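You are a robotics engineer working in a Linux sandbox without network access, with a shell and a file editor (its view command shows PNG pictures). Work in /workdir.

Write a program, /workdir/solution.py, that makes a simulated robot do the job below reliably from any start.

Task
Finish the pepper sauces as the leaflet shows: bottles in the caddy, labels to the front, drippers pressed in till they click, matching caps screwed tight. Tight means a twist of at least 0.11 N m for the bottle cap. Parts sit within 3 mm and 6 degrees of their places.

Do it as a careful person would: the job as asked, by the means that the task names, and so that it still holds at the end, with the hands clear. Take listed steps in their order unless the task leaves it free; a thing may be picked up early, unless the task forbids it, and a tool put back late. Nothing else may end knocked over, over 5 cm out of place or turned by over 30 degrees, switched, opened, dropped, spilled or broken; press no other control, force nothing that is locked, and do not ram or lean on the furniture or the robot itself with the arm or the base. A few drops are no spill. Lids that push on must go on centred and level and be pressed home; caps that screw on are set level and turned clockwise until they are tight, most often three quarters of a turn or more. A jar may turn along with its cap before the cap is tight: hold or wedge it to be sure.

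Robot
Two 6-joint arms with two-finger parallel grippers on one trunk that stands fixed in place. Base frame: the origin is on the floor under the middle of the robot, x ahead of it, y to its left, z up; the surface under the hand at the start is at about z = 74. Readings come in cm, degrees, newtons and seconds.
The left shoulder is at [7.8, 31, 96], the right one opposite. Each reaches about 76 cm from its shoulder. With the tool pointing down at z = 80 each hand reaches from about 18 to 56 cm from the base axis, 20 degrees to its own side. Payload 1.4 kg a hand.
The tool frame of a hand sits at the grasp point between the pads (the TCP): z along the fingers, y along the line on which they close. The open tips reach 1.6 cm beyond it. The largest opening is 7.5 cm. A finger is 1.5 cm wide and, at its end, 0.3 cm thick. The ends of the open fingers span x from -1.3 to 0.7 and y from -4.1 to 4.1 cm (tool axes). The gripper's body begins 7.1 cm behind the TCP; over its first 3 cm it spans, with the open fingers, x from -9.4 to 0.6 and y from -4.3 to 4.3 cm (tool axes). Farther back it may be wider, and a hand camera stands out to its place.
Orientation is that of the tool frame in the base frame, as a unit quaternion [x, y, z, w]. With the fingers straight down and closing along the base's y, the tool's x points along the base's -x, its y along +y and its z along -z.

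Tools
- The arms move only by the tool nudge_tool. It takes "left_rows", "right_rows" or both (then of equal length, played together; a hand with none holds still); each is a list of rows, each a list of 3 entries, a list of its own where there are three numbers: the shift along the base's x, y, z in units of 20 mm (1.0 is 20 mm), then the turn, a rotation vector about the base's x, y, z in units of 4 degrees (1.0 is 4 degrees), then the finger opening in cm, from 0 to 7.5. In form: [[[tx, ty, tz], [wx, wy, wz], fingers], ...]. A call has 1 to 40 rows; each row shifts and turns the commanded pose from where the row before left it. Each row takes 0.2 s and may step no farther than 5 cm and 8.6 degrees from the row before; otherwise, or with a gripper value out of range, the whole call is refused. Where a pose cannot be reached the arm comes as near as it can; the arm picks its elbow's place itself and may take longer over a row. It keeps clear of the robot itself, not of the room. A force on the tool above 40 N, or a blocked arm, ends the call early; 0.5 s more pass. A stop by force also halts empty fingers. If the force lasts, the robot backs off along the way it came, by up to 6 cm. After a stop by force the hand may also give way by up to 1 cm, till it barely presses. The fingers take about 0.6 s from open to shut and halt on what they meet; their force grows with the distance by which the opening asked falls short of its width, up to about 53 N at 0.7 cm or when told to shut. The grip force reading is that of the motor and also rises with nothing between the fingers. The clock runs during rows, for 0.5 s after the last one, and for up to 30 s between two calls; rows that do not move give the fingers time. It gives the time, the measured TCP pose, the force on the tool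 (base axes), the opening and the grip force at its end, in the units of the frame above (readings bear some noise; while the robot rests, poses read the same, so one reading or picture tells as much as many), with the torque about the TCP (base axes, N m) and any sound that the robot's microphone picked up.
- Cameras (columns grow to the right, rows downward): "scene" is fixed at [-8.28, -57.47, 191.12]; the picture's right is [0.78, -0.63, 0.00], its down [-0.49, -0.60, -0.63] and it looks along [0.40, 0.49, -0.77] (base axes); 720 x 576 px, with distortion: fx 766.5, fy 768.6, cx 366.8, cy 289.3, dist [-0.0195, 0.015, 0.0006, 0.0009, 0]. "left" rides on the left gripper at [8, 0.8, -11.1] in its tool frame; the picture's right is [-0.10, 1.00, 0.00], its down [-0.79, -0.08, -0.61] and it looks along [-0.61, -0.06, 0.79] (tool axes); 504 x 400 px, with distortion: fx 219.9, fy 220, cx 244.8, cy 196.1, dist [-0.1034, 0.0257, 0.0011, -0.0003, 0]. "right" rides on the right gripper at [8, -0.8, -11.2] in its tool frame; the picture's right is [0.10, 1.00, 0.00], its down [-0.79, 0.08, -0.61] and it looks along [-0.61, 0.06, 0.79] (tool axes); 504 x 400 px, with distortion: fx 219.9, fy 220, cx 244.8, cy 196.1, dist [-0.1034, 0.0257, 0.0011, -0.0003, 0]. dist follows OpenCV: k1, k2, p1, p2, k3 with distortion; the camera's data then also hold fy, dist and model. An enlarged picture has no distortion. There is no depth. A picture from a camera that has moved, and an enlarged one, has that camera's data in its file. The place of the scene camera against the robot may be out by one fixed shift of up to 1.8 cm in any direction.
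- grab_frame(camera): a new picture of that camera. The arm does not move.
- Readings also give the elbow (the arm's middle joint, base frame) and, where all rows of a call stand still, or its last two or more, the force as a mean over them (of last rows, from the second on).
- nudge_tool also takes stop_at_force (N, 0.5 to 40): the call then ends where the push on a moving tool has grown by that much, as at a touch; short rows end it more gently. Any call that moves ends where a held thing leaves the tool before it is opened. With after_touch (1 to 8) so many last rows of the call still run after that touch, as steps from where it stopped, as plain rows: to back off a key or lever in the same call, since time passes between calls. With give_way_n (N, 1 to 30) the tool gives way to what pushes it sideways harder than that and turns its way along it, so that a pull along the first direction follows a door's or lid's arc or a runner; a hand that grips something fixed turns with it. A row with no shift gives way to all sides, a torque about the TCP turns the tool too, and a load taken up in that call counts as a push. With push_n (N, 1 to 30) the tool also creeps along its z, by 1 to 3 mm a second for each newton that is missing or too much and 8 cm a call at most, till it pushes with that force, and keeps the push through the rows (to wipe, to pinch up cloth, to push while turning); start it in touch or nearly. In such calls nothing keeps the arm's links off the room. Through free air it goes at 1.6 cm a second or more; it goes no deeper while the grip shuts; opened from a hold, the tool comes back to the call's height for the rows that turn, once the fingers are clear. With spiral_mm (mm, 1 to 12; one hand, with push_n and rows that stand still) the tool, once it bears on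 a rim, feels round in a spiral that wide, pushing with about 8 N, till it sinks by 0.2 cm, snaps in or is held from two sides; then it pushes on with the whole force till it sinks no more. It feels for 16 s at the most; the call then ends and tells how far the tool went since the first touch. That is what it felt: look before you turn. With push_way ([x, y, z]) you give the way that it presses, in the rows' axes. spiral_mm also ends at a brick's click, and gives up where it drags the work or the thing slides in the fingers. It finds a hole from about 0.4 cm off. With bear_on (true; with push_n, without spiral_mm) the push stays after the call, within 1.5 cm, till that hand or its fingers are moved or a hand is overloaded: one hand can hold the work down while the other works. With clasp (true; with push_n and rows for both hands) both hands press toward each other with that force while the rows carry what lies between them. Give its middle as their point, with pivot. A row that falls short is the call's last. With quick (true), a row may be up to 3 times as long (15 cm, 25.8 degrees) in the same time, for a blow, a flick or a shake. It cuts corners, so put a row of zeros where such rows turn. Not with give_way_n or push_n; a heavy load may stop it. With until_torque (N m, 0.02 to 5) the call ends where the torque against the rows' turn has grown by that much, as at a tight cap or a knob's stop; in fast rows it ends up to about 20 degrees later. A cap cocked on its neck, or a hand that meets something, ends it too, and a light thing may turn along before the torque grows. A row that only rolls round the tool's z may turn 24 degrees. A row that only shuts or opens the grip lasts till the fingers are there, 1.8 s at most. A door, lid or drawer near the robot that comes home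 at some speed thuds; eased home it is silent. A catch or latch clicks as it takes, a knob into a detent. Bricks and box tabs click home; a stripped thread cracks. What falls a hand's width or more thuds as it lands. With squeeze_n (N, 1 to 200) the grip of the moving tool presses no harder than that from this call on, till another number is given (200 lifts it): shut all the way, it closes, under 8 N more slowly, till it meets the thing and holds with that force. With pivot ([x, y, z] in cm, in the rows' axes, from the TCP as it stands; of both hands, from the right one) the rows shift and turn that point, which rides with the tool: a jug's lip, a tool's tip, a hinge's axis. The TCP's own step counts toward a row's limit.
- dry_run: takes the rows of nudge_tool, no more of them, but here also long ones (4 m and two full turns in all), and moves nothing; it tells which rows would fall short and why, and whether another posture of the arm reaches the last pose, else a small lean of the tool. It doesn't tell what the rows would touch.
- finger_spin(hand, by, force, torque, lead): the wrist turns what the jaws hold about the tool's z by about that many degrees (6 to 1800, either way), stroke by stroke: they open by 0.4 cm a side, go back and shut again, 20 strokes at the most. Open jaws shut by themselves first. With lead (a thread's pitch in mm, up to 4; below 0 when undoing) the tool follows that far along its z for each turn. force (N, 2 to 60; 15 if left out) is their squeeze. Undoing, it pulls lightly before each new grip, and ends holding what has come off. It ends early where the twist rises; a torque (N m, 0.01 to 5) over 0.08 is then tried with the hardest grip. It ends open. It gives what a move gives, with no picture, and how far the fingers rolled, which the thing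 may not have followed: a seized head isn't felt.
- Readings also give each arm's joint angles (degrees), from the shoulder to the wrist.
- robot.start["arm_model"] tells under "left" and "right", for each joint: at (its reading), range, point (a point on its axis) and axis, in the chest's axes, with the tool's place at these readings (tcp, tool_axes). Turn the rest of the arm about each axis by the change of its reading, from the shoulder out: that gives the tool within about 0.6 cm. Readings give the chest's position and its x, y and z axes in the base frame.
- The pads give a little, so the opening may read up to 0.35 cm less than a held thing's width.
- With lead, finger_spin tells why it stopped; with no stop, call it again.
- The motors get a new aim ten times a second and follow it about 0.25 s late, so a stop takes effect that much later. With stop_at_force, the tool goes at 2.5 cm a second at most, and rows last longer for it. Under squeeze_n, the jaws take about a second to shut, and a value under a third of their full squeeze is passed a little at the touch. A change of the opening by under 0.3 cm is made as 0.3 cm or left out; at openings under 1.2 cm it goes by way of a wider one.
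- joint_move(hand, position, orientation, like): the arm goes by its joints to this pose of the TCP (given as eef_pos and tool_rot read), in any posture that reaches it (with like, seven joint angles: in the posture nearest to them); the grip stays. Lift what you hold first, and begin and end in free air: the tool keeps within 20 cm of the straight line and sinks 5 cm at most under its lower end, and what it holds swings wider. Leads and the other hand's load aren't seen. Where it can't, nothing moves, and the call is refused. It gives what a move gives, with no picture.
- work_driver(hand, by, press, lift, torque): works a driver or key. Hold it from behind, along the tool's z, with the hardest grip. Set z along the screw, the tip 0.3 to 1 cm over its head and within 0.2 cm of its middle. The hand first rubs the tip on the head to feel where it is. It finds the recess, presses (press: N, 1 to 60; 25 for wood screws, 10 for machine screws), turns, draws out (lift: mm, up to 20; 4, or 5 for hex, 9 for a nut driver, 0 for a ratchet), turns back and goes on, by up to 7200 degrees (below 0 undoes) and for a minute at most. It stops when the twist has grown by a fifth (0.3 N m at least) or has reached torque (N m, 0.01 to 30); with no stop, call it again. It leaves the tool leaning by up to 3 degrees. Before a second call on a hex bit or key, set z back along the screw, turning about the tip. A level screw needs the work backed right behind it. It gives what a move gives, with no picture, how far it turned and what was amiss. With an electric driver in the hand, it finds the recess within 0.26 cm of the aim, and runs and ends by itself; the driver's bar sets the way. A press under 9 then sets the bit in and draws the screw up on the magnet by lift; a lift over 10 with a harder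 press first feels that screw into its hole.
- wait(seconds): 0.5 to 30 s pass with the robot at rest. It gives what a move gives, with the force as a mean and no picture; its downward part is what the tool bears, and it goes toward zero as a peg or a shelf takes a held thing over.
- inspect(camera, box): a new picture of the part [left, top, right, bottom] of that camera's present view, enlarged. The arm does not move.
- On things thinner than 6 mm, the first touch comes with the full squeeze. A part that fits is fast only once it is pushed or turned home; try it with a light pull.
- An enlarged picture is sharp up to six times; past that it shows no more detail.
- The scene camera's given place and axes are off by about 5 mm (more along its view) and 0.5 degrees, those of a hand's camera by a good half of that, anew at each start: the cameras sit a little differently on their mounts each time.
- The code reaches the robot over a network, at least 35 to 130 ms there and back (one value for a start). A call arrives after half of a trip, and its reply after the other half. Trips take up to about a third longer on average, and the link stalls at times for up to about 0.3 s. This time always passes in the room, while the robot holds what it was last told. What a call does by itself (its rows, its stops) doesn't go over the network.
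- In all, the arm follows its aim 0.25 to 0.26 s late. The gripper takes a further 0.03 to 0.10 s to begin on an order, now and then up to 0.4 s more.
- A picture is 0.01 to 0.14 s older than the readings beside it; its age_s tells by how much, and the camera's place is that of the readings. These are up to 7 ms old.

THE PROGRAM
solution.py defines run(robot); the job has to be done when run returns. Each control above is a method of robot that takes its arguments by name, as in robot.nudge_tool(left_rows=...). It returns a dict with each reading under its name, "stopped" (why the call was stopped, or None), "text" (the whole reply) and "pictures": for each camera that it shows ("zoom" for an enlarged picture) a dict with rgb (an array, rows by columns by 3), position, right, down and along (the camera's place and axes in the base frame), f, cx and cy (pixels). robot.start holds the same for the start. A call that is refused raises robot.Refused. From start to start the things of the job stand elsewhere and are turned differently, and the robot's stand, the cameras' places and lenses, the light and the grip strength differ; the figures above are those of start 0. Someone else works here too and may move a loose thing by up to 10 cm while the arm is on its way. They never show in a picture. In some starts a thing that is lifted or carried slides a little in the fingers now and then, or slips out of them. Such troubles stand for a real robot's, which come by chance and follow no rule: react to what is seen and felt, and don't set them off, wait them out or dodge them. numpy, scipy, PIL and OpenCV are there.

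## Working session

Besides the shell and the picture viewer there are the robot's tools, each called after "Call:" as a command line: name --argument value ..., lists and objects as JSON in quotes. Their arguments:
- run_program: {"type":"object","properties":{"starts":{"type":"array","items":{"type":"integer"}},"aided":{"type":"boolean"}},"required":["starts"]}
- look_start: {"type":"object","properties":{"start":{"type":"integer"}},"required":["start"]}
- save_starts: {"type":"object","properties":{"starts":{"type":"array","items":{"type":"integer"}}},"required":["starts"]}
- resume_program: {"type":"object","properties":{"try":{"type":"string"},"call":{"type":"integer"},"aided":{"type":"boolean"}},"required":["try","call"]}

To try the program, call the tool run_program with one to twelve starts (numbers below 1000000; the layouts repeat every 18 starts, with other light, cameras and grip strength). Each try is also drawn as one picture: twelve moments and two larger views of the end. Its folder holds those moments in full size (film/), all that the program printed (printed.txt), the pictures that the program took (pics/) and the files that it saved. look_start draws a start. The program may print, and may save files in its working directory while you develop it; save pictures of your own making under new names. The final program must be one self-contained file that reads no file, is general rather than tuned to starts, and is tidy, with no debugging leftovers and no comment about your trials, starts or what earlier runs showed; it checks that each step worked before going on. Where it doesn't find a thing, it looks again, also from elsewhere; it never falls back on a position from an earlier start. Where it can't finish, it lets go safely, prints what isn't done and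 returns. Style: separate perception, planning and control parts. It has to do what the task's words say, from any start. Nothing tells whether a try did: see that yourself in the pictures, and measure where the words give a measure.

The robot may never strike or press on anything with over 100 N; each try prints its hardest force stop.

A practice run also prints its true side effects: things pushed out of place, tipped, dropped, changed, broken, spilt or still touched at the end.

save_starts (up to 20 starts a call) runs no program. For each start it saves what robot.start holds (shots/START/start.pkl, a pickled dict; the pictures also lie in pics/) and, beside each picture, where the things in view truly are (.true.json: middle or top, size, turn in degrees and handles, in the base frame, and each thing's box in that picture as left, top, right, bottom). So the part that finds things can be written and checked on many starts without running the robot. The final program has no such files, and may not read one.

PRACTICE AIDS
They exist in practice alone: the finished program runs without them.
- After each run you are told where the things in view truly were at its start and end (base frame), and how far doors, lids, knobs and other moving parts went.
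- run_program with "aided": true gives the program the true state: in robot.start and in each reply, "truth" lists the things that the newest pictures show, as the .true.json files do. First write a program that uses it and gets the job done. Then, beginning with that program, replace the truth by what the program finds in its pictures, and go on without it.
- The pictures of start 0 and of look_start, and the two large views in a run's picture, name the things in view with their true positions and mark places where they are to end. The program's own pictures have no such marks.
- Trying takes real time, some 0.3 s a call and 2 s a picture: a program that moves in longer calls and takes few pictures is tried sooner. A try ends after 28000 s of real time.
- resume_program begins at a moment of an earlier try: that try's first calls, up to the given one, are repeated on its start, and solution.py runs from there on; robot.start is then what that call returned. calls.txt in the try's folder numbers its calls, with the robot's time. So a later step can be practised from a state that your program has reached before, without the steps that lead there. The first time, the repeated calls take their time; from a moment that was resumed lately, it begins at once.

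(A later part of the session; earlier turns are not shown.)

```bash
cd /workdir/dev; cat src/c_tasks.py
```

```text
class Grip:
    """The ways to take a kind of thing: hand poses in its frame, by tilt and by heading.

    They bring the tool's point `pad` to the thing's `point`. `stops` are how far back along the
    fingers the hand halts to look on its way in.
    """

    def __init__(self, point, headings, tilts, ease, opening, squeeze, width, stops, pad=(0, 0, 0), rise=0.0):
        tilt, heading = np.meshgrid(np.array(tilts, float), np.array(headings, float), indexing="ij")
        place = np.multiply.outer(rise * np.sin(np.radians(tilt)), UP) + point
        self.poses = hand_pose(place, heading, tilt) @ pose(-np.array(pad, float))
        self.point, self.awkward = np.array(point, float), ((tilt - ease[0]) / ease[1]) ** 2
        self.opening, self.squeeze, self.width, self.stops = opening, squeeze, width, stops


SQUARE, ROUND = range(0, 360, 90), range(0, 360, 15)
GRIPS = {
    BOTTLE: Grip((0, 0, 6.8), SQUARE, (7, 15, 25, 35, 45), (15, 18), 6.6, 30, 3.97, (9, 4.5, 1.5)),
    CAP: Grip((0, 0, 2.3), ROUND, (0, 10, 20, 30, 40), (5, 22), 5.2, 25, 2.87, (7, 3.5, 0)),
    DRIPPER: Grip((0, 0, 0.55), ROUND, (0, 6, 12, 18, 24, 30), (0, 12), 3.6, 30, 1.85, (6, 2.5, 0.6, 0), (0.05, 0, 1.2), 0.58),
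}
WALL_GRIPS = [Grip((side * POCKET_PITCH / 2, 0, 3.7), (90, 270), (10, 20, 28, 36), (20, 25), 5.5, 25, 3.36, (9, 5, 2.5), (-0.3, 0, 0))
              for side in (-1, 1)]

# How far above its seat a thing begins to go in, and how far above that it halts for a picture.
ENTRY = {BOTTLE: CADDY_TOP - POCKET_FLOOR, DRIPPER: PLUG, CAP: BOTTLE_TOP + FLANGE - CAP_LOOSE}
HOVERS = {BOTTLE: (2.3, 1.6, 1.0, 0.6), DRIPPER: (2.5, 1.8, 0.9, 0.45), CAP: (2.6, 1.9, 1.15, 0.5)}
SIGHTS = np.array([(0, 0, 15), (0, 0, 24), (3, 12, 20), (3, -12, 20), (3, 20, 24), (3, -20, 24)], float)

# Two fingertips against a side of the caddy, too low to tip it, steer it along a gentle arc. A push is given
# by the way that the fingers face, the slant of the motion from that, and the turn for each cm.
PUSHES = np.vstack([grid((90, 270), range(-24, 25, 8), np.arange(-3.5, 4, 0.5)), grid((0, 180), (-8, 0, 8), [0])])
ARCS = np.stack([np.linalg.matrix_power(pose(about_z(PUSHES[:, 0] + PUSHES[:, 1])[..., 0], about_z(PUSHES[:, 2])), length)
                 for length in range(24)], 1)
STANDOFF = pose([-2, 0, -6])    # from where the fingers come in to push


def least(costs):
    """The index of the least of the costs, or None if they are all infinite."""
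    return np.unravel_index(np.argmin(costs), costs.shape) if np.isfinite(costs).any() else None


class Planner:
    """Chooses grasps, places and points of view."""

    def __init__(self, scene, space, arms):
        self.scene, self.space, self.arms = scene, space, arms
        self.failed = []        # grasps that did not come off

    def vantage(self, arm, thing, faces=False, tried=()):
        """The cost and the hand pose of a good view of a thing, or of those of its faces that are still in doubt."""
        middle = apply(thing.pose, thing.shape.middle)
        twist, tilt, sight = grid(range(-120, 121, 30), (0, 15, 30, 45), range(len(SIGHTS))).T
        sights = SIGHTS[sight.astype(int)] * (1.2 if thing.shape.radius > 7 else 1)
        tools = hand_pose(middle, arm.kinematics.radial(middle) + twist, tilt) @ pose(-sights)
        eyes = place_of(tools @ arm.mount)
        cost = norm(sights, axis=1) / 10 + np.abs(twist) / 120 + np.abs(tilt - 15) / 30
        sight_lines = np.linspace(middle, eyes, 30)
        for shape, frame in self.scene.around(thing, thing.pose)[len(self.scene.riders(thing)):]:
            cost += 3 * (shape.depth(apply(inv(frame), sight_lines)) > -1.5).any(0)
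        for eye in tried:
            cost += 4 * (norm(eyes - eye, axis=1) < 7)
        for side in np.flatnonzero(faces & (thing.faces > -0.5)):
            facing = (eyes - middle) @ self.scene.face_points(thing, side)[1] / norm(eyes - middle, axis=1)
            cost -= 6 * np.clip((facing - 0.2) / 0.15, 0, 1)
        cost += self.space.cost(arm, tools, OPEN, arm.load)
        cost += 5 * (tools[:, 2, 3] < TABLE + 14)
        return cost.min(), tools[cost.argmin()]

    def remoteness(self, thing):
        return min(arm.kinematics.distance(place_of(thing.pose)) for arm in self.arms)

    def approach_cost(self, arm, thing, grip, tools):
        """What it costs to bring the open fingers in to each of some grasps."""
        stops = np.stack([tools @ pose([0, 0, -back]) for back in {0, *grip.stops}])
        costs = self.space.cost(arm, stops, grip.opening, ignore=(thing, thing.carrier))
        again = sum(4 * (apart(tools, tool) < 2) * (norm(turn_of(tools @ inv(tool)), axis=-1) < 20) for tool in self.failed)
        return costs.max(0) + costs.mean(0) + again

    def pick_cost(self, arm, thing, grip):
        tools = thing.pose @ grip.poses
        lifted = self.space.cost(arm, shifted(tools, 2 * UP), grip.opening, ignore=(thing, thing.carrier))
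        return self.approach_cost(arm, thing, grip, tools) + lifted + grip.awkward

    def place_cost(self, arm, thing, tools, holder=None):
        height = ENTRY[thing.shape] + HOVERS[thing.shape][0] + 0.3
        stops = np.stack([tools, shifted(tools, height * UP), tools @ pose([0, 0, -3])])
        return self.space.cost(arm, stops, GRIPS[thing.shape].width + 1.4, ignore=(thing, holder)).sum(0)

    def onward_cost(self, arm, thing, holder, seat):
        """For each grasp, what it costs to set the thing in its seat, if that is known."""
        if seat is None:
            return np.zeros((1, 1))
        cost = self.place_cost(arm, thing, holder.pose @ seat @ GRIPS[thing.shape].poses, holder)
        return cost if thing.period else cost.min(1, keepdims=True)

    def grasp(self, thing, holder, seat):
        """The arm and the grasp that take a thing to its seat, or else to a stopover, with their cost."""
        grip, choices = GRIPS[thing.shape], []
        for arm in self.arms:
            cost = self.pick_cost(arm, thing, grip)
            if np.isfinite(cost).any():
                cost = cost + np.minimum(self.onward_cost(arm, thing, holder, seat), np.inf if thing.shape is DRIPPER else 12)
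            if np.isfinite(cost).any():
                choices.append((cost.min(), arm, grip.poses[least(cost)]))
        return min(choices, key=lambda choice: choice[0], default=None)

    def seating(self, arm, holder, seat):
        """The seat of a held thing, turned to suit the arm if the thing is round; None if the arm cannot serve it."""
        if seat is None:
            return None
        thing = arm.load
        seats = seat @ spun(np.array([0] if thing.period else ROUND))
        cost = self.place_cost(arm, thing, holder.pose @ seats @ inv(thing.local), holder)
        if cost.min() > 12:
            return None
        return seats[np.argmin(cost + np.abs(arm.kinematics.twist(holder.pose @ seats @ inv(thing.local))) / 90)]

    def free_spots(self, arm, shape, near, count):
        """Poses on open table within the stretch that the parts take up, the nearest first."""
        low, high = self.space.taken.min(0), self.space.taken.max(0)
        spots = upright(grid(np.arange(self.scene.near_edge + 5, high[0], 3), np.arange(low[1], high[1], 3)))
        reach = np.min([arm.kinematics.distance(place_of(spots)) for arm in self.arms], 0)
        awkward = apart(spots, near) / 10 + np.maximum(np.abs(reach - 34) - 6, 0) + 2 * np.maximum(7 - self.scene.gap(shape, spots), 0)
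        awkward += np.maximum(arm.kinematics.distance(place_of(spots)) - 44, 0)
        return spots[np.argsort(awkward)[:count]]

    def stopover(self, arm, holder=None, seat=None):
        """Where to set a held thing down, so that it can be taken anew for its seat, or so that more of its sides show."""
        thing, grip = arm.load, GRIPS[arm.load.shape]
        spots = self.free_spots(arm, thing.shape, thing.pose if seat is None else holder.pose @ seat, 14)
        frames = shifted(spots[:, None] @ spun(np.arange(0, 360, 20)), -thing.shape.bottom)
        cost = self.place_cost(arm, thing, frames @ inv(thing.local)) + np.arange(len(spots))[:, None] / 10
        for side in np.flatnonzero(thing.faces > -0.5) if thing.period and thing.front is None else ():
            away = yaw_of(frames) + side * thing.period - 90 - arm.kinematics.radial(place_of(frames))
            cost += 4 * np.clip(np.cos(np.radians(away)), -0.2, 0.4)
        if seat is not None:
            onward = [np.full(cost.shape, 20.0)]
            for other in self.arms:
                ahead = self.onward_cost(other, thing, holder, seat) + grip.awkward
                for index in np.argsort(ahead.ravel())[:3]:
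                    tools = frames @ grip.poses.reshape(-1, 4, 4)[index]
                    onward.append(ahead.ravel()[index] + self.approach_cost(other, thing, grip, tools))
            cost = cost + np.min(onward, 0)
        return None if least(cost) is None else frames[least(cost)]

    def strain(self, frames):
        """How far the pockets of a caddy at each of some poses lie beyond the easy reach of the arms:
        of the nearer one, of the one on the drippers' side, and of the other."""
        pockets = apply(frames, grid([-POCKET_PITCH, 0, POCKET_PITCH], [0], [0]))
        main, other = (arm.kinematics.distance(pockets)
                       for arm in sorted(self.arms, key=lambda arm: arm.kinematics.distance(place_of(self.scene.rest.pose))))
        beyond = np.stack([(np.minimum(main, other) - 42) / 4, (main - 45) / 4, (other - 52) / 6, (28 - main) / 3])
        return (np.maximum(beyond, 0) ** 2).sum(0).max(-1)

    def caddy_spots(self):
        """Poses to which the caddy can slide, to be worked on with ease, and from which it can be pushed back; the best first."""
        scene, caddy = self.scene, self.scene.caddy
        moves = grid(np.arange(-21, 7, 1.5), np.arange(-18, 19, 1.5), range(-70, 71, 10))
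        spots = shifted(caddy.pose @ spun(moves[:, 2]), moves * [1, 1, 0])
        astray = misfit(spots, caddy.pose) > 0.65
        cost = self.strain(spots) + np.abs(moves) @ [0.06, 0.06, 0.03] + 1.5 * moves.any(1) + 2 * astray
        cost += 0.5 * np.maximum(5 - scene.gap(CADDY, spots, [caddy]), 0)
        cost += 10 * moves.any(1) * np.maximum(scene.near_edge + 1.5 - apply(spots, CADDY.foot)[..., 0].min(1), 0)
        parts = [thing for thing in scene.things if thing is not scene.rest]
        for index in np.argsort(cost):
            if self.is_clear(glide(caddy.pose, spots[index], np.linspace(0, 1, 16)), [caddy]):
                if not astray[index] or self.shove(shifted(spots[index], [-1.5, 0, 0]), caddy.pose, 0.45, parts):
                    yield spots[index]

    def is_clear(self, path, ignore):
        gaps = self.scene.gap(CADDY, path, ignore)
        return gaps.min() > min(2.0, gaps[0] - 0.3)

    def escort_cost(self, arm, tools, opening, path, ignore):
        """For each of some hand poses on the caddy, what it costs to come in to it, go along a path with the caddy and leave."""
        along = path[np.linspace(0, len(path) - 1, 4).astype(int), None] @ tools.reshape(-1, 4, 4)
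        stops = np.stack([*along, *(along[[0, -1]] @ STANDOFF)])
        return self.space.cost(arm, stops, opening, ignore=ignore).sum(0).reshape(tools.shape[:-2])

    def slide_grip(self, target):
        """The arm, the grip and the grasp with which to slide the empty caddy to a pose; or None."""
        caddy, choices = self.scene.caddy, []
        for arm, grip in itertools.product(self.arms, WALL_GRIPS):
            cost = grip.awkward + self.approach_cost(arm, caddy, grip, caddy.pose @ grip.poses)
            cost = cost + self.escort_cost(arm, grip.poses, grip.opening, glide(caddy.pose, target, np.linspace(0, 1, 4)), [caddy])
            if least(cost) is not None:
                choices.append((cost.min(), arm, grip, grip.poses[least(cost)]))
        return min(choices, key=lambda choice: choice[0])[1:] if choices else None

    def shove(self, start, goal, tolerance, ignore):
        """The push that takes the caddy from one pose to within a misfit of another: the arm, its opening,
        the hand's pose on the caddy, and the caddy's motion; or None."""
        left = misfit(start @ ARCS, goal)
        cost = np.where(left < tolerance, left + apart(start @ ARCS, goal) / 10 + np.abs(PUSHES[:, 1:2]) / 150, np.inf)
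        for way in np.argsort(cost.min(1))[:min(np.isfinite(cost).any(1).sum(), 12)]:
            side, motion = PUSHES[way, 0], ARCS[way, :max(cost[way].argmin(), 1) + 1]
            depth, opening = (CADDY.foot[:, 1].max(), 7.0) if side % 180 else (CADDY.foot[:, 0].max(), 5.0)
            feet = apply(start @ motion, CADDY.foot)[..., 0].min(1)
            if self.is_clear(start @ motion, ignore) and feet.min() > min(self.scene.near_edge + 1, feet[0] - 0.2):
                tools = spun(side) @ hand_pose([-depth, 0, 2.3], 0, np.array([41, 46, 51])) @ pose([0.35, 0, -FINGERTIP])
                costs = np.array([self.escort_cost(arm, tools, opening, start @ motion, ignore) for arm in self.arms])
                if least(costs) is not None:
                    return self.arms[least(costs)[0]], opening, tools[least(costs)[1]], motion
        return None

    def stroke(self, cap):
        """The arm, its tilt, and the headings along an easy clockwise stroke on a cap; or None."""
        point, choices = apply(cap.pose, GRIPS[CAP].point), []
        for arm, tilt in itertools.product(self.arms, (0, 10, 20, 30)):
            headings = arm.kinematics.radial(point) + np.arange(96, -97, -12)
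            tools = hand_pose(point, headings, tilt)
            stops = np.stack([tools, shifted(tools, UP / 2), hand_pose(point, headings, tilt + 15) @ pose([0, 0, -6])])
            cost = self.space.cost(arm, stops, GRIPS[CAP].opening, ignore=(cap.carrier, *self.scene.riders(cap.carrier)))
            for first, last in itertools.combinations(range(len(headings)), 2):
                if 4 <= last - first <= 11:
                    effort = cost[:2, first:last + 1].max() + cost[2, (first + last) // 2] / 2 + 30 / (last - first) + tilt / 10
                    choices.append((effort + abs(first + last - 16) / 20 + arm.kinematics.distance(point) / 20,
                                    arm, tilt, np.arange(headings[first], headings[last] - 1, -4)))
        best = min(choices, key=lambda choice: choice[0])
        return best[1:] if np.isfinite(best[0]) else None
```

```bash
cd /workdir/dev; cat src/d_control.py
```

```text
# ======================================================================================
# Control: moving the soft arms, and their cameras
# ======================================================================================

FRICTION = np.array([0.4, 1.0, 0.85, 0.62, 0.5, 0.52])  # degrees that an aim leads before a joint follows
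SLIP = np.array([0.15, 0.25, 0.3, 0.2, 0.18, 0.2])      # how unevenly it follows then
STIFFNESS = np.array([80, 80, 80, 10, 10, 10])          # N m for each radian that a joint yields


class Trouble(Exception):
    """A step did not come off."""


class Moved(Trouble):
    """A thing is not where it was."""

    def __init__(self, thing):
        super().__init__(f"the {thing.name} is not where it was")
        self.thing = thing


class Arm:
    """One arm. Its readings are off by a lean and a shift that it learns from what its camera sees."""

    def __init__(self, robot, side):
        start = robot.start
        self.robot, self.side = robot, side
        chest = pose(start["chest position"], np.array(start["chest axes"]).T)
        self.kinematics = Kinematics(start["arm_model"][side], chest)
        self.joints, self.lead = self.kinematics.rest, np.zeros(6)
        self.error, self.doubt = np.zeros(6), np.diag([2.5, 2.5, 3.0, 1.0, 1.0, 0.8]) ** 2
        self.opening, self.load, self.snapped = OPEN, None, False
        self.outward = 1 if side == "left" else -1
        self.parking = hand_pose([27, 30 * self.outward, 102], 0, 6)
        self.take(start)
        picture = start["pictures"][side]
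        self.given_mount = self.mount = inv(self.kinematics.tool) @ camera_pose(picture)
        self.lens = picture["f"], np.array([picture["cx"], picture["cy"]]), np.array(picture["rgb"].shape[1::-1])
        self.wood = wood_colour(View(picture, camera_pose(picture)))
        self.calibrated = False

    # ---- readings ----

    def take(self, reply):
        side = self.side
        self.width, self.stopped = reply[side + "_grip_width"], reply["stopped"]
        self.listen(reply)
        self.read = pose(reply[side + "_eef_pos"], Rotation.from_quat(reply[side + "_tool_rot"]).as_matrix())
        rounded = np.array(reply[side + "_joint angles"])[JOINTS]
        joints = self.kinematics.inverse(self.read, rounded)
        joints = rounded if np.isnan(joints).any() else joints
        self.lead, self.joints = self.lead - (joints - self.joints), joints
        self.force = np.array(reply[side + "_force"])
        self.twist = reply[side + "_torque"][2]     # N m against a turn that is clockwise from above

    def listen(self, reply):
        heard = [line for line in reply["text"].splitlines() if "heard" in line]
        self.snapped |= any("snap" in line or "click" in line for line in heard)

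    def lean_terms(self, tool):
        """The tool's turn for each of the errors: about the arm's radius, across it, and in roll."""
        radial = about_z(self.kinematics.radial(apply(tool, [-4.5, 0, -16])))
        return np.concatenate([radial[..., :2], tool[..., :3, 2:3]], -1)

    def corrected(self, tool, sign=1):
        lean = turn(sign * self.lean_terms(tool) @ self.error[:3])
        return pose(place_of(tool) + sign * self.error[3:], lean @ tool[..., :3, :3])

    @property
    def pose(self):
        return self.corrected(self.read)

    @property
    def lean_doubt(self):
        return np.sqrt(np.diag(self.doubt)[:2].max())

    @property
    def holding(self):
        return self.load is not None and self.width > GRIPS[self.load.shape].width - 0.7

    def solve(self, target, slack=0.002):
        return self.kinematics.inverse(self.corrected(target, -1), slack=slack)

    def balls(self, joints):
        """The tool's pose, and balls (x, y, z, radius) that cover the camera, the wrist and the forearm."""
        tool, _, points = self.kinematics.forward(joints)
        tool = self.corrected(tool)
        forearm = np.moveaxis(np.linspace(points[..., 2, :], points[..., 3, :], 5), 0, -2)
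        middles = np.concatenate([apply(tool, [[8.7, 0, -12], [3, 0, -12], [-4.4, 0, -12]]), points[..., 4:5, :], forearm], -2)
        radii = np.broadcast_to([3.2, 2, 5, 5.3, 5, 5, 5, 5, 5], middles.shape[:-1])
        return tool, np.concatenate([middles, radii[..., None]], -1)

    def learn(self, fit, place, doubt):
        """Refine the errors from a thing that truly stands upright at `place`, give or take `doubt` sideways.
        Gives its pose anew."""
        in_hand = inv(self.pose) @ fit.frame
        terms, lever = self.lean_terms(self.read), place_of(fit.frame - self.pose)
        rows = np.block([[terms[:2], np.zeros((2, 3))], [np.radians(np.cross(terms.T, lever)).T, np.eye(3)]])
        seen = np.r_[np.degrees(np.cross(fit.frame[:3, 2], UP))[:2], place - place_of(fit.frame)]
        noise = np.diag((np.r_[0.4, 0.4, doubt, doubt, 0.15] + 2 * fit.spread[[3, 4, 0, 1, 2]]) ** 2)
        self.doubt = self.doubt + np.diag([0.3, 0.3, 0.05, 0.15, 0.15, 0.12]) ** 2
        gain = self.doubt @ rows.T @ inv(rows @ self.doubt @ rows.T + noise)
        self.error, self.doubt = self.error + gain @ seen, self.doubt - gain @ rows @ self.doubt
        return self.pose @ in_hand

    # ---- pictures ----

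    def view(self, points=None, border=1.0):
        """A picture enlarged round the points, with the hand's own parts marked as blind."""
        f, centre, size = self.lens
        low, high = np.zeros(2), size * [1.0, 0.8]
        if points is not None:
            local = apply(inv(self.pose @ self.mount), points)
            depth = np.maximum(local[:, 2:], 3.0)
            pixels, pad = f * local[:, :2] / depth + centre, f * border / depth
            half = np.maximum(((pixels + pad).max(0) - (pixels - pad).min(0)) / 2, 30)
            middle = ((pixels + pad).max(0) + (pixels - pad).min(0)) / 2
            half = np.minimum(half, size / 2)
            middle = np.clip(middle, half, size - half)
            low, high = middle - half, middle + half
        reply = self.robot.inspect(camera=self.side, box=np.r_[low, high].tolist())
        picture = reply["pictures"]["zoom"]
        self.listen(reply)
        view = View(picture, self.pose @ self.mount, self.wood)
        grow = 2 * int(view.f * (0.004 if self.calibrated else 0.025) + 2) + 1
        view.blind = cv2.dilate(view.silhouette(hand_shape(round(self.width, 1)), self.pose), np.ones((grow, grow), np.uint8))
        return view

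    def calibrate(self):
        """Find where the camera truly sits on the hand, from the tips of the open fingers."""
        in_hand = [[0.52, sign * (self.width / 2 + 0.13), FINGERTIP] for sign in (-1, 1)]
        view = self.view(apply(self.pose, in_hand), 1.5)
        tips = apply(self.pose, in_hand)
        rays = fingertip_rays(view, tips)
        if rays is not None:
            across = [np.eye(3) - np.outer(ray, ray) / (ray @ ray) for ray in rays]
            eye = np.linalg.solve(sum(across), sum(a @ tip for a, tip in zip(across, tips)))
            miss = norm(across[0] @ (eye - tips[0]))
            place = apply(inv(self.pose), eye)
            if miss < 0.08 and norm(place - self.given_mount[:3, 3]) < 1.2:
                self.mount, self.calibrated = pose(place, self.mount[:3, :3]), True
        return self.calibrated

    # ---- moves ----

    def send(self, aims, sense=None, still=3, **options):
        """Lead the joints through the aims, one row each. `sense` tells which way the joints then
        run through free air: what they lag beyond their friction is sag, and is made up for from then on."""
        start = self.joints
        poses = self.kinematics.forward(np.array([start + self.lead, *aims]))[0]
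        rows = []
        for a, b in zip(poses, poses[1:]):
            shift, spin = b[:3, 3] - a[:3, 3], turn_of(b @ inv(a))
            parts = int(max(norm(shift) / 4.9, norm(spin) / 8.5)) + 1
            rows += [[(shift / parts / 2).tolist(), (spin / parts / 4).tolist(), self.opening]] * parts
        rows += [[[0, 0, 0], [0, 0, 0], self.opening]] * still
        if aims:
            self.lead = aims[-1] - start
        for first in range(0, len(rows), 40):
            self.take(self.robot.nudge_tool(**{self.side + "_rows": rows[first:first + 40]}, **options))
            if self.stopped:
                self.lead = np.zeros(6)
                if "stop_at_force" not in options or "left the tool" in self.stopped:
                    raise Trouble(f"the {self.side} arm was stopped: {self.stopped}")
                return False
        if sense is not None:
            moved = (sense != 0) & (np.abs(self.joints - start) > 0.3)
            self.lead = np.clip(self.lead + 0.6 * moved * (sense * FRICTION - self.lead), -1.7 * FRICTION, 1.7 * FRICTION)
        return True

    def follow(self, path, free=True, **options):
        """Go through joint positions, each aim leading by the friction that its joint has to overcome."""
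        aims, last, sense, run = [], self.joints, np.clip(self.lead / FRICTION, -0.6, 0.6), np.zeros(6)
        for joints in path:
            step = np.where(np.abs(joints - last) > SLIP, joints - last, 0)
            run = np.where(step * run < 0, step, run + step)
            sense, last = np.where(step != 0, np.sign(step), sense), last + step
            aims.append(last + sense * FRICTION)
        aims[-1] = aims[-1] + (path[-1] - last) * (run != 0)
        return self.send(aims, np.sign(run) * (np.abs(run) > 0.8) if free else None, **options)

    def run(self, tools, **options):
        path = self.solve(tools, 0.8)
        if np.isnan(path).any():
            raise Trouble(f"a pose is out of the {self.side} arm's reach")
        return self.follow(path, **options)

    def line(self, target, step=2.5, **options):
        """Go straight to a pose, with gentle ends."""
        return self.run(self.kinematics.straight(self.pose, target, step), **options)

    def miss(self, target, point):
        """How far a point riding on the tool, and the tool's turn, are from their target."""
        return np.r_[apply(target, point) - apply(self.pose, point), turn_of(target @ inv(self.pose))]

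    def jacobian(self, point):
        jacobian = self.kinematics.forward(self.joints)[1]
        jacobian[:3] += np.radians(np.cross(jacobian[3:].T, self.pose[:3, :3] @ point)).T
        return jacobian

    def jog(self, step, free=True, **options):
        """Move some joints a little; the others are eased, so that no jolt shakes them loose."""
        sense = np.sign(step)
        urge = np.maximum(FRICTION + np.abs(step), np.minimum(self.lead * sense, 1.7 * FRICTION) + np.maximum(np.abs(step), 0.2))
        aim = self.joints + np.where(step == 0, np.clip(self.lead, -0.3 * FRICTION, 0.3 * FRICTION), sense * urge)
        count = int(np.abs(step).max() / 0.6) + 1
        first = aim - step * (1 - 1 / count)
        aims = [first + (aim - first) * k / max(count - 1, 1) for k in range(count)]
        return self.send(aims, sense if free else None, **options)

    def trim(self, target, point, weights, free):
        """One fine step, by as few joints as will do, for each of them sticks and slips."""
        jacobian, wanted = weights @ self.jacobian(point), weights @ self.miss(target, point)
        choices = []
        for used in itertools.product((False, True), repeat=6):
            step, used = np.zeros(6), np.array(used)
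            step[used] = np.linalg.lstsq(jacobian[:, used], wanted, rcond=None)[0]
            if used.any():
                choices.append((norm(jacobian @ step - wanted) ** 2 + norm(jacobian * SLIP * used) ** 2, step))
        self.jog(min(choices, key=lambda choice: choice[0])[1], free)

    def settle(self, target, point=(0, 0, 0), across=0.08, height=0.25, tries=8, free=True, way=-UP):
        """Trim till the readings put the point within `height` of its level, and within `across` of the line that
        runs through its target along `way`. Tells whether they do."""
        weights = np.diag([1, 1, across / height, 0.045, 0.045, 0.045])
        weights[:2, 2] = way[:2]
        for left in range(tries, -1, -1):
            miss = self.miss(target, point)
            if norm((weights @ miss)[:2]) < across and abs(miss[2]) < height and norm(miss[3:]) < 2.0:
                return True
            if left == 0 or norm(miss[:3]) > 3 or norm(miss[3:]) > 12:
                break
            self.trim(target, point, weights, free)
        return False

    def reach(self, target, point=(0, 0, 0), **tolerances):
        """Go slowly to a pose that is near, and settle there."""
        miss = self.miss(target, point)
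        if (norm(miss[:3]) > 0.6 or norm(miss[3:]) > 4) and not self.line(target, 1.0, stop_at_force=25):
            raise Trouble(f"the {self.side} hand has met something")
        return self.settle(target, point, **tolerances)

    def arc(self, point):
        """Where a point riding on the tool goes for each cm that the shoulder alone lowers it."""
        way = self.jacobian(point)[:3, SHOULDER]
        return way / -way[2]

    def dip(self, depth, point):
        """The step of the shoulder that lowers a point. With the other joints at rest, its path is a sure one."""
        return np.eye(6)[SHOULDER] * -depth / self.jacobian(point)[2, SHOULDER]

    def sink(self, depth, point):
        """Lower gently by the shoulder, till that depth is made good or something holds the tool up."""
        goal = self.pose[2, 3] - depth
        self.jog(self.dip(min(depth, 0.6), point), free=False)
        for _ in range(9):
            before = self.pose[2, 3]
            if before > goal + 0.1:
                self.send([self.joints + self.lead + self.dip(min(0.55, before - goal + 0.1), point)])
            if self.pose[2, 3] <= goal + 0.1 or (before - self.pose[2, 3] < 0.15 and self.force[2] > 6.5) or self.force[2] > 12:
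                break

    def give(self, force, point):
        """How far the joints yield while a point riding on the tool exerts a force."""
        return np.degrees(np.degrees(force @ self.jacobian(point)[:3]) / 100 / STIFFNESS)

    def press(self, point):
        """Press straight down, harder and harder, till something clicks. Each joint is led by just what it yields,
        so that the hand neither tips nor strays."""
        start = self.joints
        for force in range(6, 31, 3):
            if not self.snapped and self.force[2] < 32:
                self.send([start + self.give(-force * UP, point)], still=2)
        return self.snapped

    def push(self, tools):
        """Push something light along with the fingertips, a step at a time. Each aim makes up for what the joints
        yielded before, so that the tips keep their height."""
        path, way = self.solve(tools, 0.5), place_of(tools[1] - tools[0])
        lead = self.give(5 * way / norm(way) + UP, FINGERTIP * UP)
        for joints in path[~np.isnan(path.cumsum(0)[:, 0])]:
            if not self.send([joints + lead], still=2, stop_at_force=20) or norm(self.force) > 20:
                raise Trouble(f"the {self.side} hand cannot push any farther")
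            lead += 0.6 * (joints - self.joints)

    def sweep(self, tools, idle=None, limit=np.inf):
        """Turn the hand through poses a few at a time, and one by one while it meets resistance, till the twist is
        `limit` beyond the idle readings. Gives the poses at which it halted, and the twists there."""
        steps, twists = [0], [0.0]
        while steps[-1] < len(tools) - 1 and twists[-1] < limit:
            step = min(steps[-1] + (1 if twists[-1] > limit / 3 else 3), len(tools) - 1)
            self.run(tools[steps[-1] + 1:step + 1], free=False)
            steps.append(step)
            twists.append(self.twist - (0 if idle is None else idle[step]))
        return steps[1:], twists[1:]

    def relax(self):
        """Take the aim back to where the arm is, so that it does not lunge when the fingers let go."""
        self.send([self.joints])

    def grip(self, opening, squeeze=None):
        self.opening = float(opening)
        self.send([], still=4, **({} if squeeze is None else {"squeeze_n": squeeze}))
        return self.width
```

```bash
cd /workdir/dev; cat src/e_looking.py
```

```text
STANDS = (((27, 30, 102), 0, 6), ((30, 14, 102), 0, 18), ((30, 30, 102), 0, 28), ((36, 20, 104), -25, 25),
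          ((26, 8, 102), 30, 15), ((32, 32, 104), 20, 20))      # for the left hand: place, heading and tilt


class Crew:
    """Both arms with their cameras. One arm works at a time, while the other is parked."""

    def __init__(self, robot):
        self.arms = [Arm(robot, "left"), Arm(robot, "right")]
        self.scene = Scene()
        self.space = Space(self.scene, self.arms)
        self.planner = Planner(self.scene, self.space, self.arms)

    # ---- getting about ----

    def park(self, arm):
        if norm(place_of(arm.pose - arm.parking)) > 3:
            self.travel(arm, arm.parking)

    def travel(self, arm, target):
        path = self.space.way(arm, target)
        if path is None:
            raise Trouble(f"the {arm.side} arm has no clear way")
        arm.follow(path)

    def move(self, arm, target):
        self.park(self.arms[arm is self.arms[0]])
        self.travel(arm, target)

    # ---- measuring ----

    def measure(self, arm, thing, reaches, guess=None, yaws=(-20, 0, 20)):
        """Fit a loose thing round where it is believed to be, reaching farther while the fit is poor.
        Tells whether it is there."""
        scene, guess, found = self.scene, thing.pose if guess is None else guess, []
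        for rider in scene.things:
            if rider.seated and rider.base is thing:
                rider.local = rider.seat

        def examine(frame, reach):
            view = arm.view(apply(frame, thing.shape.corners), reach + 1)
            return scene.examine(view, thing, frame, reach, yaws if thing.period and reach > 2 else (0,), arm.lean_doubt), view

        for reach in reaches:
            fit, view = examine(guess, reach)
            if reach > 2 and fit.score > 0.45 and not (reach < 5 and fit.sure):
                fit, view = examine(fit.frame, 0.6)
            found.append((fit, view))
            if fit.sure:
                break
        fit, view = max(found, key=lambda one: one[0].merit() - 0.01 * apart(one[0].frame, guess))
        frame = fit.frame
        if not (fit.sure or fit.score > 0.55 and fit.share > 0.55 and fit.count > 30) or tilt_of(frame) > 12:
            return False
        leeway = (0.08 if fit.sure else 0.04) * norm(place_of(frame) - view.eye) + 3 * np.sqrt(arm.doubt[5, 5])
        if abs(frame[2, 3] - TABLE) > leeway:
            return False
        if (not thing.known or apart(frame, guess) > 5) and (fit.share < 0.68 or not scene.stands_free(view, thing, frame)):
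            return False
        stayed = thing.known and apart(frame, thing.pose) < 3.5
        if thing.shape is BOTTLE and not (stayed and abs(wrap(yaw_of(frame) - yaw_of(thing.pose))) < 25):
            thing.faces[:] = 0
        place = place_of(upright(place_of(thing.pose if stayed else frame)))
        thing.put(levelled(arm.learn(fit, place, thing.doubt if stayed else 99), thing.shape.middle))
        thing.doubt = 0.3 + 0.03 * norm(place - arm.pose[:3, 3]) + np.sqrt(arm.doubt[3, 3])
        view.frame = arm.pose @ arm.mount
        if thing.period and thing is not scene.rest:
            scene.read_faces(view, thing)
        return True

    def close_up(self, arm, thing, view=None):
        """Refine the pose of a thing that is held, or close before the hand. Tells whether it is there."""
        view = view or arm.view(apply(thing.pose, thing.shape.corners), 1)
        fit = self.scene.track_held(view, thing, arm.pose) if thing.carrier is arm else self.scene.track_standing(view, thing)
        if fit.share < 0.45 or (thing.seated and apart(fit.frame, thing.carrier.pose @ thing.seat) > 0.9):
            return False
        thing.put(fit.frame, thing.carrier)
        return True

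    # ---- searching ----

    def scan(self, arm, before=None):
        """Look for the missing things in a wide view from where the hand is."""
        view = arm.view()
        for thing in self.scene.missing():
            view.frame = arm.pose @ arm.mount
            for seed in seeds(view, thing, [other for other in self.scene.things if other.known]):
                if before is not None:
                    seed = seed @ spun(yaw_of(before) - thing.period / 2)
                if self.measure(arm, thing, [5 if thing.period < 180 else 8], seed, range(0, thing.period, 15)):
                    break

    def search(self, before=None):
        """Look from one stand after another till nothing is missing."""
        scene = self.scene
        for stands in (STANDS[:3], STANDS[3:]):
            for arm in self.arms:
                for place, heading, tilt in stands:
                    if scene.missing():
                        self.move(arm, hand_pose(np.multiply(place, [1, arm.outward, 1]), heading * arm.outward, tilt))
                        self.calibrate(arm)
                        self.scan(arm, before)
        if scene.missing():
            raise Trouble("not found: " + ", ".join(thing.name for thing in scene.missing()))
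        self.space.fence()

    def calibrate(self, arm):
        if not arm.calibrated and arm.width > 7:
            arm.calibrate()

    def look(self, arm, thing, radius=0.6):
        """Measure a loose thing. If it is not where it was, the step has to start over."""
        before = thing.pose
        if not self.measure(arm, thing, [reach for reach in (0.6, 3, 11) if reach >= radius]):
            raise Moved(thing)
        if apart(before, thing.pose) > 4.5:
            self.space.fence()
            raise Trouble(f"the {thing.name} has been moved")

    def find_again(self, thing):
        before, faces = thing.pose, thing.faces.copy()
        thing.forget()
        self.scan(min(self.arms, key=lambda arm: apart(arm.pose, before)), before)
        self.search(before)
        if thing is self.scene.caddy:
            thing.faces = faces

    def visit(self, thing, faces=False, tried=()):
        """Look at a thing from a good point of view; gives the arm that did."""
        views = [(*self.planner.vantage(arm, thing, faces, tried), arm) for arm in self.arms]
        cost, tool, arm = min(views, key=lambda view: view[0] + apart(view[2].pose, thing.pose) / 20)
        if not np.isfinite(cost):
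            raise Trouble(f"no view of the {thing.name}")
        if arm.load is None:
            arm.opening = OPEN
        self.move(arm, tool)
        self.calibrate(arm)
        self.look(arm, thing.base, 3)
        return arm

    def read_front(self, thing):
        """Look at a bottle or at the caddy from further sides, to make out which is its front. Tells whether that is clear."""
        tried = []
        while thing.front is None and len(tried) < 4:
            arm = self.visit(thing, True, tried)
            tried.append(place_of(arm.pose @ arm.mount))
        if thing.front is None and (thing.faces.max() < -0.5 or thing.faces.max() > 0.5):
            thing.faces[:] = 0
        return thing.front is not None

    def survey(self):
        """Find all the parts and the table's near edge."""
        scene = self.scene
        for arm in self.arms:
            self.travel(arm, arm.parking)
        for arm in self.arms:
            self.calibrate(arm)
        self.search()
        for thing in (*scene.bottles.values(), scene.rest, *scene.caps.values(), scene.caddy):
            arm = self.visit(thing)
        nearest = min(apply(thing.pose, thing.shape.foot)[:, 0].min() for thing in scene.loose())
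        self.move(arm, hand_pose([30, 10 * arm.outward, 102], 0, 10))
        scene.near_edge = table_edge(arm.view(), nearest - 1)
        self.space.taken = self.space.taken[:0]
        self.space.fence()
        if not self.read_front(scene.caddy):
            raise Trouble("the front of the caddy cannot be made out")
```

```bash
cd /workdir/dev; cat src/f_job.py
```

```text
# ======================================================================================
# The job: handling the parts, step by step
# ======================================================================================

TIGHT = 0.2         # N m beyond what the arm's own friction reads: nearly twice what the task asks for
COCKED, RUN_IN = 200, 630       # a cap that resists before the first of these turns is cocked; by the second it is due to


class Job(Crew):

    def __init__(self, robot):
        super().__init__(robot)
        self.refused = robot.Refused
        self.home = self.bench = None       # where the caddy stood at first, and where it is worked on

    # ---- taking and leaving ----

    def approach(self, arm, thing, grip, grasp):
        """Bring the open fingers round a thing, looking on the way, and shut them."""
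        arm.opening, faced = grip.opening, thing.shape is BOTTLE and thing.front is not None
        self.planner.failed.append(thing.pose @ grasp)
        self.move(arm, thing.pose @ grasp @ pose([0, 0, -grip.stops[0]]))
        self.look(arm, thing.base, 3)
        if np.isinf(self.planner.approach_cost(arm, thing, grip, thing.pose @ grasp)):
            raise Trouble(f"the {thing.name} stands elsewhere than planned for")
        for back in grip.stops[1:]:
            arm.reach(thing.pose @ grasp @ pose([0, 0, -back]), across=0.12, height=0.2 if back < 1 else 0.4, free=back > 0)
            if thing.period or back > 2:
                self.look(arm, thing.base)
            if not thing.period and back < 3 and not self.close_up(arm, thing):
                raise Moved(thing.base)
        arm.reach(thing.pose @ grasp, across=0.12, height=0.18, tries=4, free=thing.shape is not DRIPPER)
        if faced and thing.front is None:
            raise Trouble(f"the {thing.name} has been turned")
        if abs(arm.grip(0, grip.squeeze) - grip.width) > 0.4:
            raise Trouble(f"the fingers missed the {thing.name}")
        self.planner.failed.pop()

    def pick(self, arm, thing, grasp):
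        self.approach(arm, thing, GRIPS[thing.shape], grasp)
        thing.put(thing.pose, arm)
        arm.load, arm.snapped = thing, False
        arm.line(shifted(arm.pose, 2 * UP), 0.5)
        self.feel_load(arm)

    def feel_load(self, arm, view=None):
        """Make sure that the load is still held, and see how it lies in the hand."""
        if not arm.holding:
            raise Trouble(f"the {arm.load.name} slipped out")
        if not self.close_up(arm, arm.load, view):
            raise Trouble(f"the {arm.load.name} has shifted in the hand")

    def let_go(self, arm, opening, back):
        arm.relax()
        arm.grip(opening)
        arm.load = None
        self.withdraw(arm, back)

    def withdraw(self, arm, back):
        """Draw back along the fingers, swinging them forward if the arm cannot rise so far."""
        for swing in (0, 8, 16, 24):
            target = arm.pose @ pose(rotation=turn([0, -swing, 0])) @ pose([0, 0, -back])
            if arm.kinematics.margin(arm.solve(target)) > 0:
                break
        arm.line(target, 1.5)

    def put_down(self, arm, frame):
        """Stand the load on the table; with no pose for that, lay it on a free spot as it is held."""
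        thing = arm.load
        if frame is None:
            spot = place_of(self.planner.free_spots(arm, thing.shape, thing.pose, 1)[0])
            self.move(arm, hand_pose(spot + 10 * UP, arm.kinematics.radial(spot), 15))
            arm.line(shifted(arm.pose, -10 * UP), 0.4, free=False, stop_at_force=10)
            thing.forget()
        else:
            self.move(arm, shifted(frame, 2.5 * UP) @ inv(thing.local))
            self.feel_load(arm)
            arm.reach(shifted(frame, UP) @ inv(thing.local), across=0.3)
            arm.line(shifted(frame, -0.8 * UP) @ inv(thing.local), 0.3, free=False, stop_at_force=10)
            arm.relax()
            thing.put(levelled(thing.pose, thing.shape.middle))
        self.let_go(arm, GRIPS[thing.shape].opening, GRIPS[thing.shape].stops[0])

    def empty_hands(self, keep=None):
        for arm in self.arms:
            if arm.load not in (None, keep):
                self.put_down(arm, self.planner.stopover(arm))

    def fetch(self, thing, holder, seat):
        """Get a thing into a hand that can set it in its seat, which is a function of the labels read.
        Gives the arm and the seat, turned to suit it."""
        self.empty_hands(keep=thing)
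        self.bring_caddy_near()
        for _ in range(5):
            if thing.carrier not in self.arms:
                if thing.period:
                    self.read_front(thing)
                choice = self.planner.grasp(thing, holder, seat())
                if choice is None:
                    self.space.widen()
                    raise Trouble(f"the {thing.name} cannot be grasped")
                self.pick(choice[1], thing, choice[2])
            arm = thing.carrier
            chosen = self.planner.seating(arm, holder, seat())
            if chosen is not None:
                return arm, chosen
            if thing.shape is DRIPPER:
                break
            self.put_down(arm, self.planner.stopover(arm, holder, seat()))
        raise Trouble(f"the {thing.name} cannot be brought to its place")

    # ---- the caddy ----

    def slide(self, target):
        """Slide the empty caddy over the table to a pose; tells whether there is a grip for that."""
        caddy, choice = self.scene.caddy, self.planner.slide_grip(target)
        if choice is None:
            return False
        arm, grip, grasp = choice
        self.approach(arm, caddy, grip, grasp)
        self.home = caddy.pose if self.home is None else self.home
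        held = inv(arm.pose) @ caddy.pose
        target = shifted(target, (caddy.pose - target)[2, 3] * UP)
        length = 6 * misfit(target, caddy.pose)
        path = arm.solve(glide(caddy.pose, target, np.arange(0.7, length + 1, 0.7) / length) @ inv(held))
        with self.escorting(arm, held):
            arm.follow([arm.joints, *path[~np.isnan(path.cumsum(0)[:, 0])]], free=False)
        self.let_go(arm, grip.opening, grip.stops[0])
        self.look(arm, caddy, 3)
        return True

    @contextlib.contextmanager
    def escorting(self, arm, held):
        """However the moves within end, the caddy has gone along, lying at `held` from the hand."""
        try:
            yield
        finally:
            frame = arm.pose @ held
            self.scene.caddy.put(upright(place_of(frame), yaw_of(frame), self.scene.caddy.pose[2, 3]))

    def bring_caddy_near(self):
        caddy = self.scene.caddy
        if not self.scene.riders(caddy) and (self.bench is None or misfit(self.bench, caddy.pose) > 0.6):
            self.empty_hands()
            for spot in itertools.islice(self.planner.caddy_spots(), 40):
                if misfit(spot, caddy.pose) < 0.2 or self.slide(spot):
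                    break
            self.bench = caddy.pose

    def put_caddy_back(self):
        caddy = self.scene.caddy
        for _ in range(5):
            left, cargo = misfit(self.home, caddy.pose), [thing for thing in self.scene.things if thing.base is caddy]
            choice = self.planner.shove(caddy.pose, self.home, left - 0.2, cargo) if left > 0.75 else None
            if choice is None:
                break
            arm, arm.opening, tool, motion = choice
            self.move(arm, caddy.pose @ tool @ STANDOFF)
            self.look(arm, caddy, 3)
            arm.reach(caddy.pose @ inv(motion[1]) @ tool, across=0.4, height=0.3)
            with self.escorting(arm, inv(tool)):
                arm.push(caddy.pose @ motion @ tool)
            arm.relax()
            arm.line(arm.pose @ STANDOFF, 1.5)
            self.look(arm, caddy, 3)
        if misfit(self.home, caddy.pose) > 0.9:
            raise Trouble("the caddy is not back in its place")

    # ---- the three steps of the leaflet ----

    def see_seat(self, arm, holder):
        """Measure the held thing and what is to take it; a bottle's neck in the same picture."""
        thing = arm.load
        if holder is self.scene.caddy:
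            self.feel_load(arm)
            self.look(arm, holder)
        else:
            view = arm.view(np.vstack([apply(holder.pose, NECK.corners), apply(thing.pose, thing.shape.corners)]), 0.5)
            self.feel_load(arm, view)
            if not self.close_up(arm, holder, view):
                raise Moved(self.scene.caddy)

    def hover(self, arm, holder, entry, height, across):
        """Bring the held thing to where the shoulder alone will lower it to `entry`, a pose on the holder.
        Tells whether a picture then bears that out."""
        thing = arm.load

        def aim():
            point = apply(thing.local, thing.shape.bottom)
            return shifted(holder.pose @ entry, -arm.arc(point) * height) @ inv(thing.local), point

        way = arm.arc(aim()[1])
        arm.reach(*aim(), across=across, height=0.3, tries=10, way=way)
        self.see_seat(arm, holder)
        miss = arm.miss(*aim())
        return norm(miss[:2] + way[:2] * miss[2]) < 0.12

    @staticmethod
    def has_entered(thing, holder, seat):
        return (thing.pose - holder.pose @ seat)[2, 3] < ENTRY[thing.shape] - 0.35 and apart(thing.pose, holder.pose @ seat) < 0.8

    def insert(self, arm, holder, seat, depth=np.inf):
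        """Lower the held thing toward its seat, by at most `depth` from where it begins to go in.
        A camera is least sure of distance, so if the thing catches it is tried nearer and farther."""
        thing = arm.load
        entry, heights = shifted(seat, ENTRY[thing.shape] * UP), HOVERS[thing.shape]
        self.move(arm, shifted(holder.pose @ entry, heights[0] * UP) @ inv(thing.local))
        self.look(arm, self.scene.caddy, 3)
        self.hover(arm, holder, entry, heights[1], 0.25)
        self.hover(arm, holder, entry, heights[2], 0.12)
        ahead = about_z(heading_of(arm.pose) - yaw_of(holder.pose))[:, 0]
        for nudge in (0, 0, -0.15, 0.15):
            any(self.hover(arm, holder, shifted(entry, nudge * ahead), heights[3], 0.07) for _ in range(3))
            point = apply(thing.local, thing.shape.bottom)
            arm.sink((thing.pose - holder.pose @ entry)[2, 3] + min(depth, ENTRY[thing.shape]), point)
            arm.relax()
            self.see_seat(arm, holder)
            if self.has_entered(thing, holder, seat) or (arm.snapped and thing.shape is DRIPPER):
                return
            arm.jog(arm.dip(-0.6, point))
        raise Trouble(f"the {thing.name} does not go into its place")

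    def check_seated(self, thing, arm):
        """Make sure by sight, if need be from elsewhere, that a part sits where it belongs."""
        tried = []
        for _ in range(3):
            if arm is None or tried:
                arm = self.visit(thing, tried=tried)
            view = arm.view(apply(thing.pose, thing.shape.corners), 2.5)
            tried.append(view.eye)
            if thing.shape is not BOTTLE:
                self.close_up(arm, thing.carrier, view)
            if self.close_up(arm, thing, view) and abs((thing.local - thing.seat)[2, 3]) < 0.9:
                return
        raise Trouble(f"the {thing.name} does not sit in its place")

    def set_bottle(self, colour):
        caddy, bottle, arm = self.scene.caddy, self.scene.bottles[colour], None
        if bottle.carrier is not caddy:
            arm, seat = self.fetch(bottle, caddy, lambda: self.scene.pocket(colour))
            self.insert(arm, caddy, seat, 1.1)
            arm.line(shifted(caddy.pose @ seat, -1.2 * UP) @ inv(bottle.local), 0.4, free=False, stop_at_force=10)
            self.feel_load(arm)
            if (bottle.pose - caddy.pose @ seat)[2, 3] > 0.9:
                raise Trouble(f"the {bottle.name} sticks in its pocket")
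            bottle.sit(caddy, seat)
            self.let_go(arm, 5.4, 8)
            self.look(arm, caddy)
        self.check_seated(bottle, arm)

    def set_dripper(self, colour):
        scene, bottle, seat, arm = self.scene, self.scene.bottles[colour], pose(BOTTLE_TOP * UP), None
        begun = scene.riders(bottle) + [thing for thing in scene.drippers if thing.carrier in self.arms]
        spare = [thing for thing in scene.drippers if thing.known and thing.carrier in (scene.rest, None)]
        if not begun + spare:
            raise Trouble("no dripper is left")
        dripper = begun[0] if begun else min(spare, key=lambda thing: (self.planner.grasp(thing, bottle, seat) or [np.inf])[0])
        if dripper.carrier is not bottle:
            arm, seat = self.fetch(dripper, bottle, lambda: seat)
            try:
                self.insert(arm, bottle, seat)
                if not arm.press(place_of(dripper.local)):
                    raise Trouble("the dripper did not click")
            finally:
                if arm.snapped:     # pulling at it now would lift the bottle
                    dripper.sit(bottle, seat)
                    self.let_go(arm, GRIPS[DRIPPER].opening, 4)
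        self.check_seated(dripper, arm)

    def set_cap(self, colour):
        bottle, cap = self.scene.bottles[colour], self.scene.caps[colour]
        if cap.carrier is not bottle:
            arm, seat = self.fetch(cap, bottle, lambda: pose(CAP_LOOSE * UP))
            try:
                self.insert(arm, bottle, seat)
            finally:
                if self.has_entered(cap, bottle, seat):    # its thread may have caught
                    cap.sit(bottle, seat)
                    self.let_go(arm, GRIPS[CAP].opening, 4)
        self.check_seated(cap, self.tighten(cap))

    def tighten(self, cap):
        """Turn a cap clockwise, stroke by stroke, till it resists. Gives the arm that did."""
        choice, grip = self.planner.stroke(cap), GRIPS[CAP]
        if choice is None:
            raise Trouble(f"the {cap.name} is out of reach for turning")
        arm, tilt, headings = choice
        first, middle, last = headings[[0, len(headings) // 2, -1]]

        def at(heading, swing=0, back=0):
            return hand_pose(apply(cap.pose, grip.point), heading, tilt + swing) @ pose([0, 0, -back])

        def centre(*where):
            arm.reach(at(*where), across=0.15)
            if not self.close_up(arm, cap):
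                raise Moved(self.scene.caddy)
            return apply(cap.pose, grip.point)

        arm.opening = grip.opening
        self.move(arm, at(middle, 15, 6))
        self.look(arm, self.scene.caddy, 3)
        centre(middle, 15, 3.5)
        centre(middle)
        centre(first)
        idle = np.interp(np.arange(len(headings)), *arm.sweep(at(headings)))
        drift, resisted = centre(last), 0
        for stroke in range(1300 // int(first - last)):
            point = centre(first)
            drift = drift - point if stroke == 0 else drift
            arm.reach(at(first), across=0.1)
            if abs(arm.grip(0, grip.squeeze) - grip.width) > 0.4:
                raise Trouble(f"the fingers missed the {cap.name}")
            steps, twists = arm.sweep(shifted(at(headings), np.linspace(-0.7 * UP, drift - 0.7 * UP, len(headings))), idle, TIGHT)
            cap.turned += first - headings[steps[-1]]
            arm.relax()
            arm.grip(grip.opening)
            resisted = resisted + 1 if twists[-1] >= TIGHT else 0
            if resisted > (cap.turned < RUN_IN):
                break
        arm.line(at(middle))
        self.withdraw(arm, 4)
        if not resisted or cap.turned < COCKED:
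            raise Trouble(f"the {cap.name} " + ("sits cocked" if resisted else "does not get tight"))
        cap.sit(cap.carrier, pose(CAP_TIGHT * UP))
        return arm

    # ---- seeing it through ----

    def back_off(self, arm):
        """Get a hand, with what it still holds, clear of the things round it."""
        arm.relax()
        if arm.load is not None and not arm.holding:
            arm.load.forget()
            arm.load = None
        if arm.load is None and arm.opening == 0:
            arm.grip(min(max(arm.width + 1.6, 4), OPEN))
        for _ in range(3):
            if self.space.clearance(arm, arm.joints[None], arm.width, arm.load)[0] > 1.2 and arm.pose[2, 3] > TABLE + 5:
                break
            if arm.load is None:
                self.withdraw(arm, 3.5)
            else:
                arm.line(shifted(arm.pose, 2.5 * UP), 1.0)

    def recover(self, trouble):
        """Get the hands clear after a step that failed, and forget where a thing was that has got away."""
        for arm in self.arms:
            self.back_off(arm)
        if isinstance(trouble, Moved):
            self.find_again(trouble.thing)

    def attempt(self, *steps):
        """Do some steps, and start them over if one fails. Tells whether they are done."""
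        for _ in range(6):
            try:
                for step in steps:
                    step()
                return True
            except (Trouble, self.refused) as trouble:
                print("Starting over:", trouble)
                with contextlib.suppress(Trouble, self.refused):
                    self.recover(trouble)
        return False

    def finish(self):
        self.empty_hands()
        for arm in self.arms:
            self.park(arm)

    def assemble(self):
        """Go through the leaflet's steps, each for all three sauces. Gives what is not done."""
        stages = {"set the {} bottle in the caddy": self.set_bottle, "press a dripper into the {} bottle": self.set_dripper,
                  "screw the {} cap tight": self.set_cap}
        undone = [text.format(colour) for text in stages for colour in COLOURS]
        if self.attempt(self.survey):
            for text, step in stages.items():
                parts = self.scene.caps if step == self.set_cap else self.scene.bottles
                colours = sorted(COLOURS, key=lambda colour: self.planner.remoteness(parts[colour]) if parts[colour].known else 0)
                for colour in colours * 2:
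                    if text.format(colour) in undone and self.attempt(self.search, functools.partial(step, colour)):
                        undone.remove(text.format(colour))
                if any(text.format(colour) in undone for colour in COLOURS):
                    break
        return undone

    def do(self):
        """Gives the steps that are not done."""
        undone = self.assemble()
        self.attempt(self.empty_hands)
        if self.home is not None and not self.attempt(self.search, self.put_caddy_back):
            undone.append("put the caddy back")
        if not self.attempt(self.finish):
            undone.append("take the hands clear")
        return undone


def run(robot):
    undone = Job(robot).do()
    print("Not done: " + "; ".join(undone) if undone else "The pepper sauces are finished.")
```

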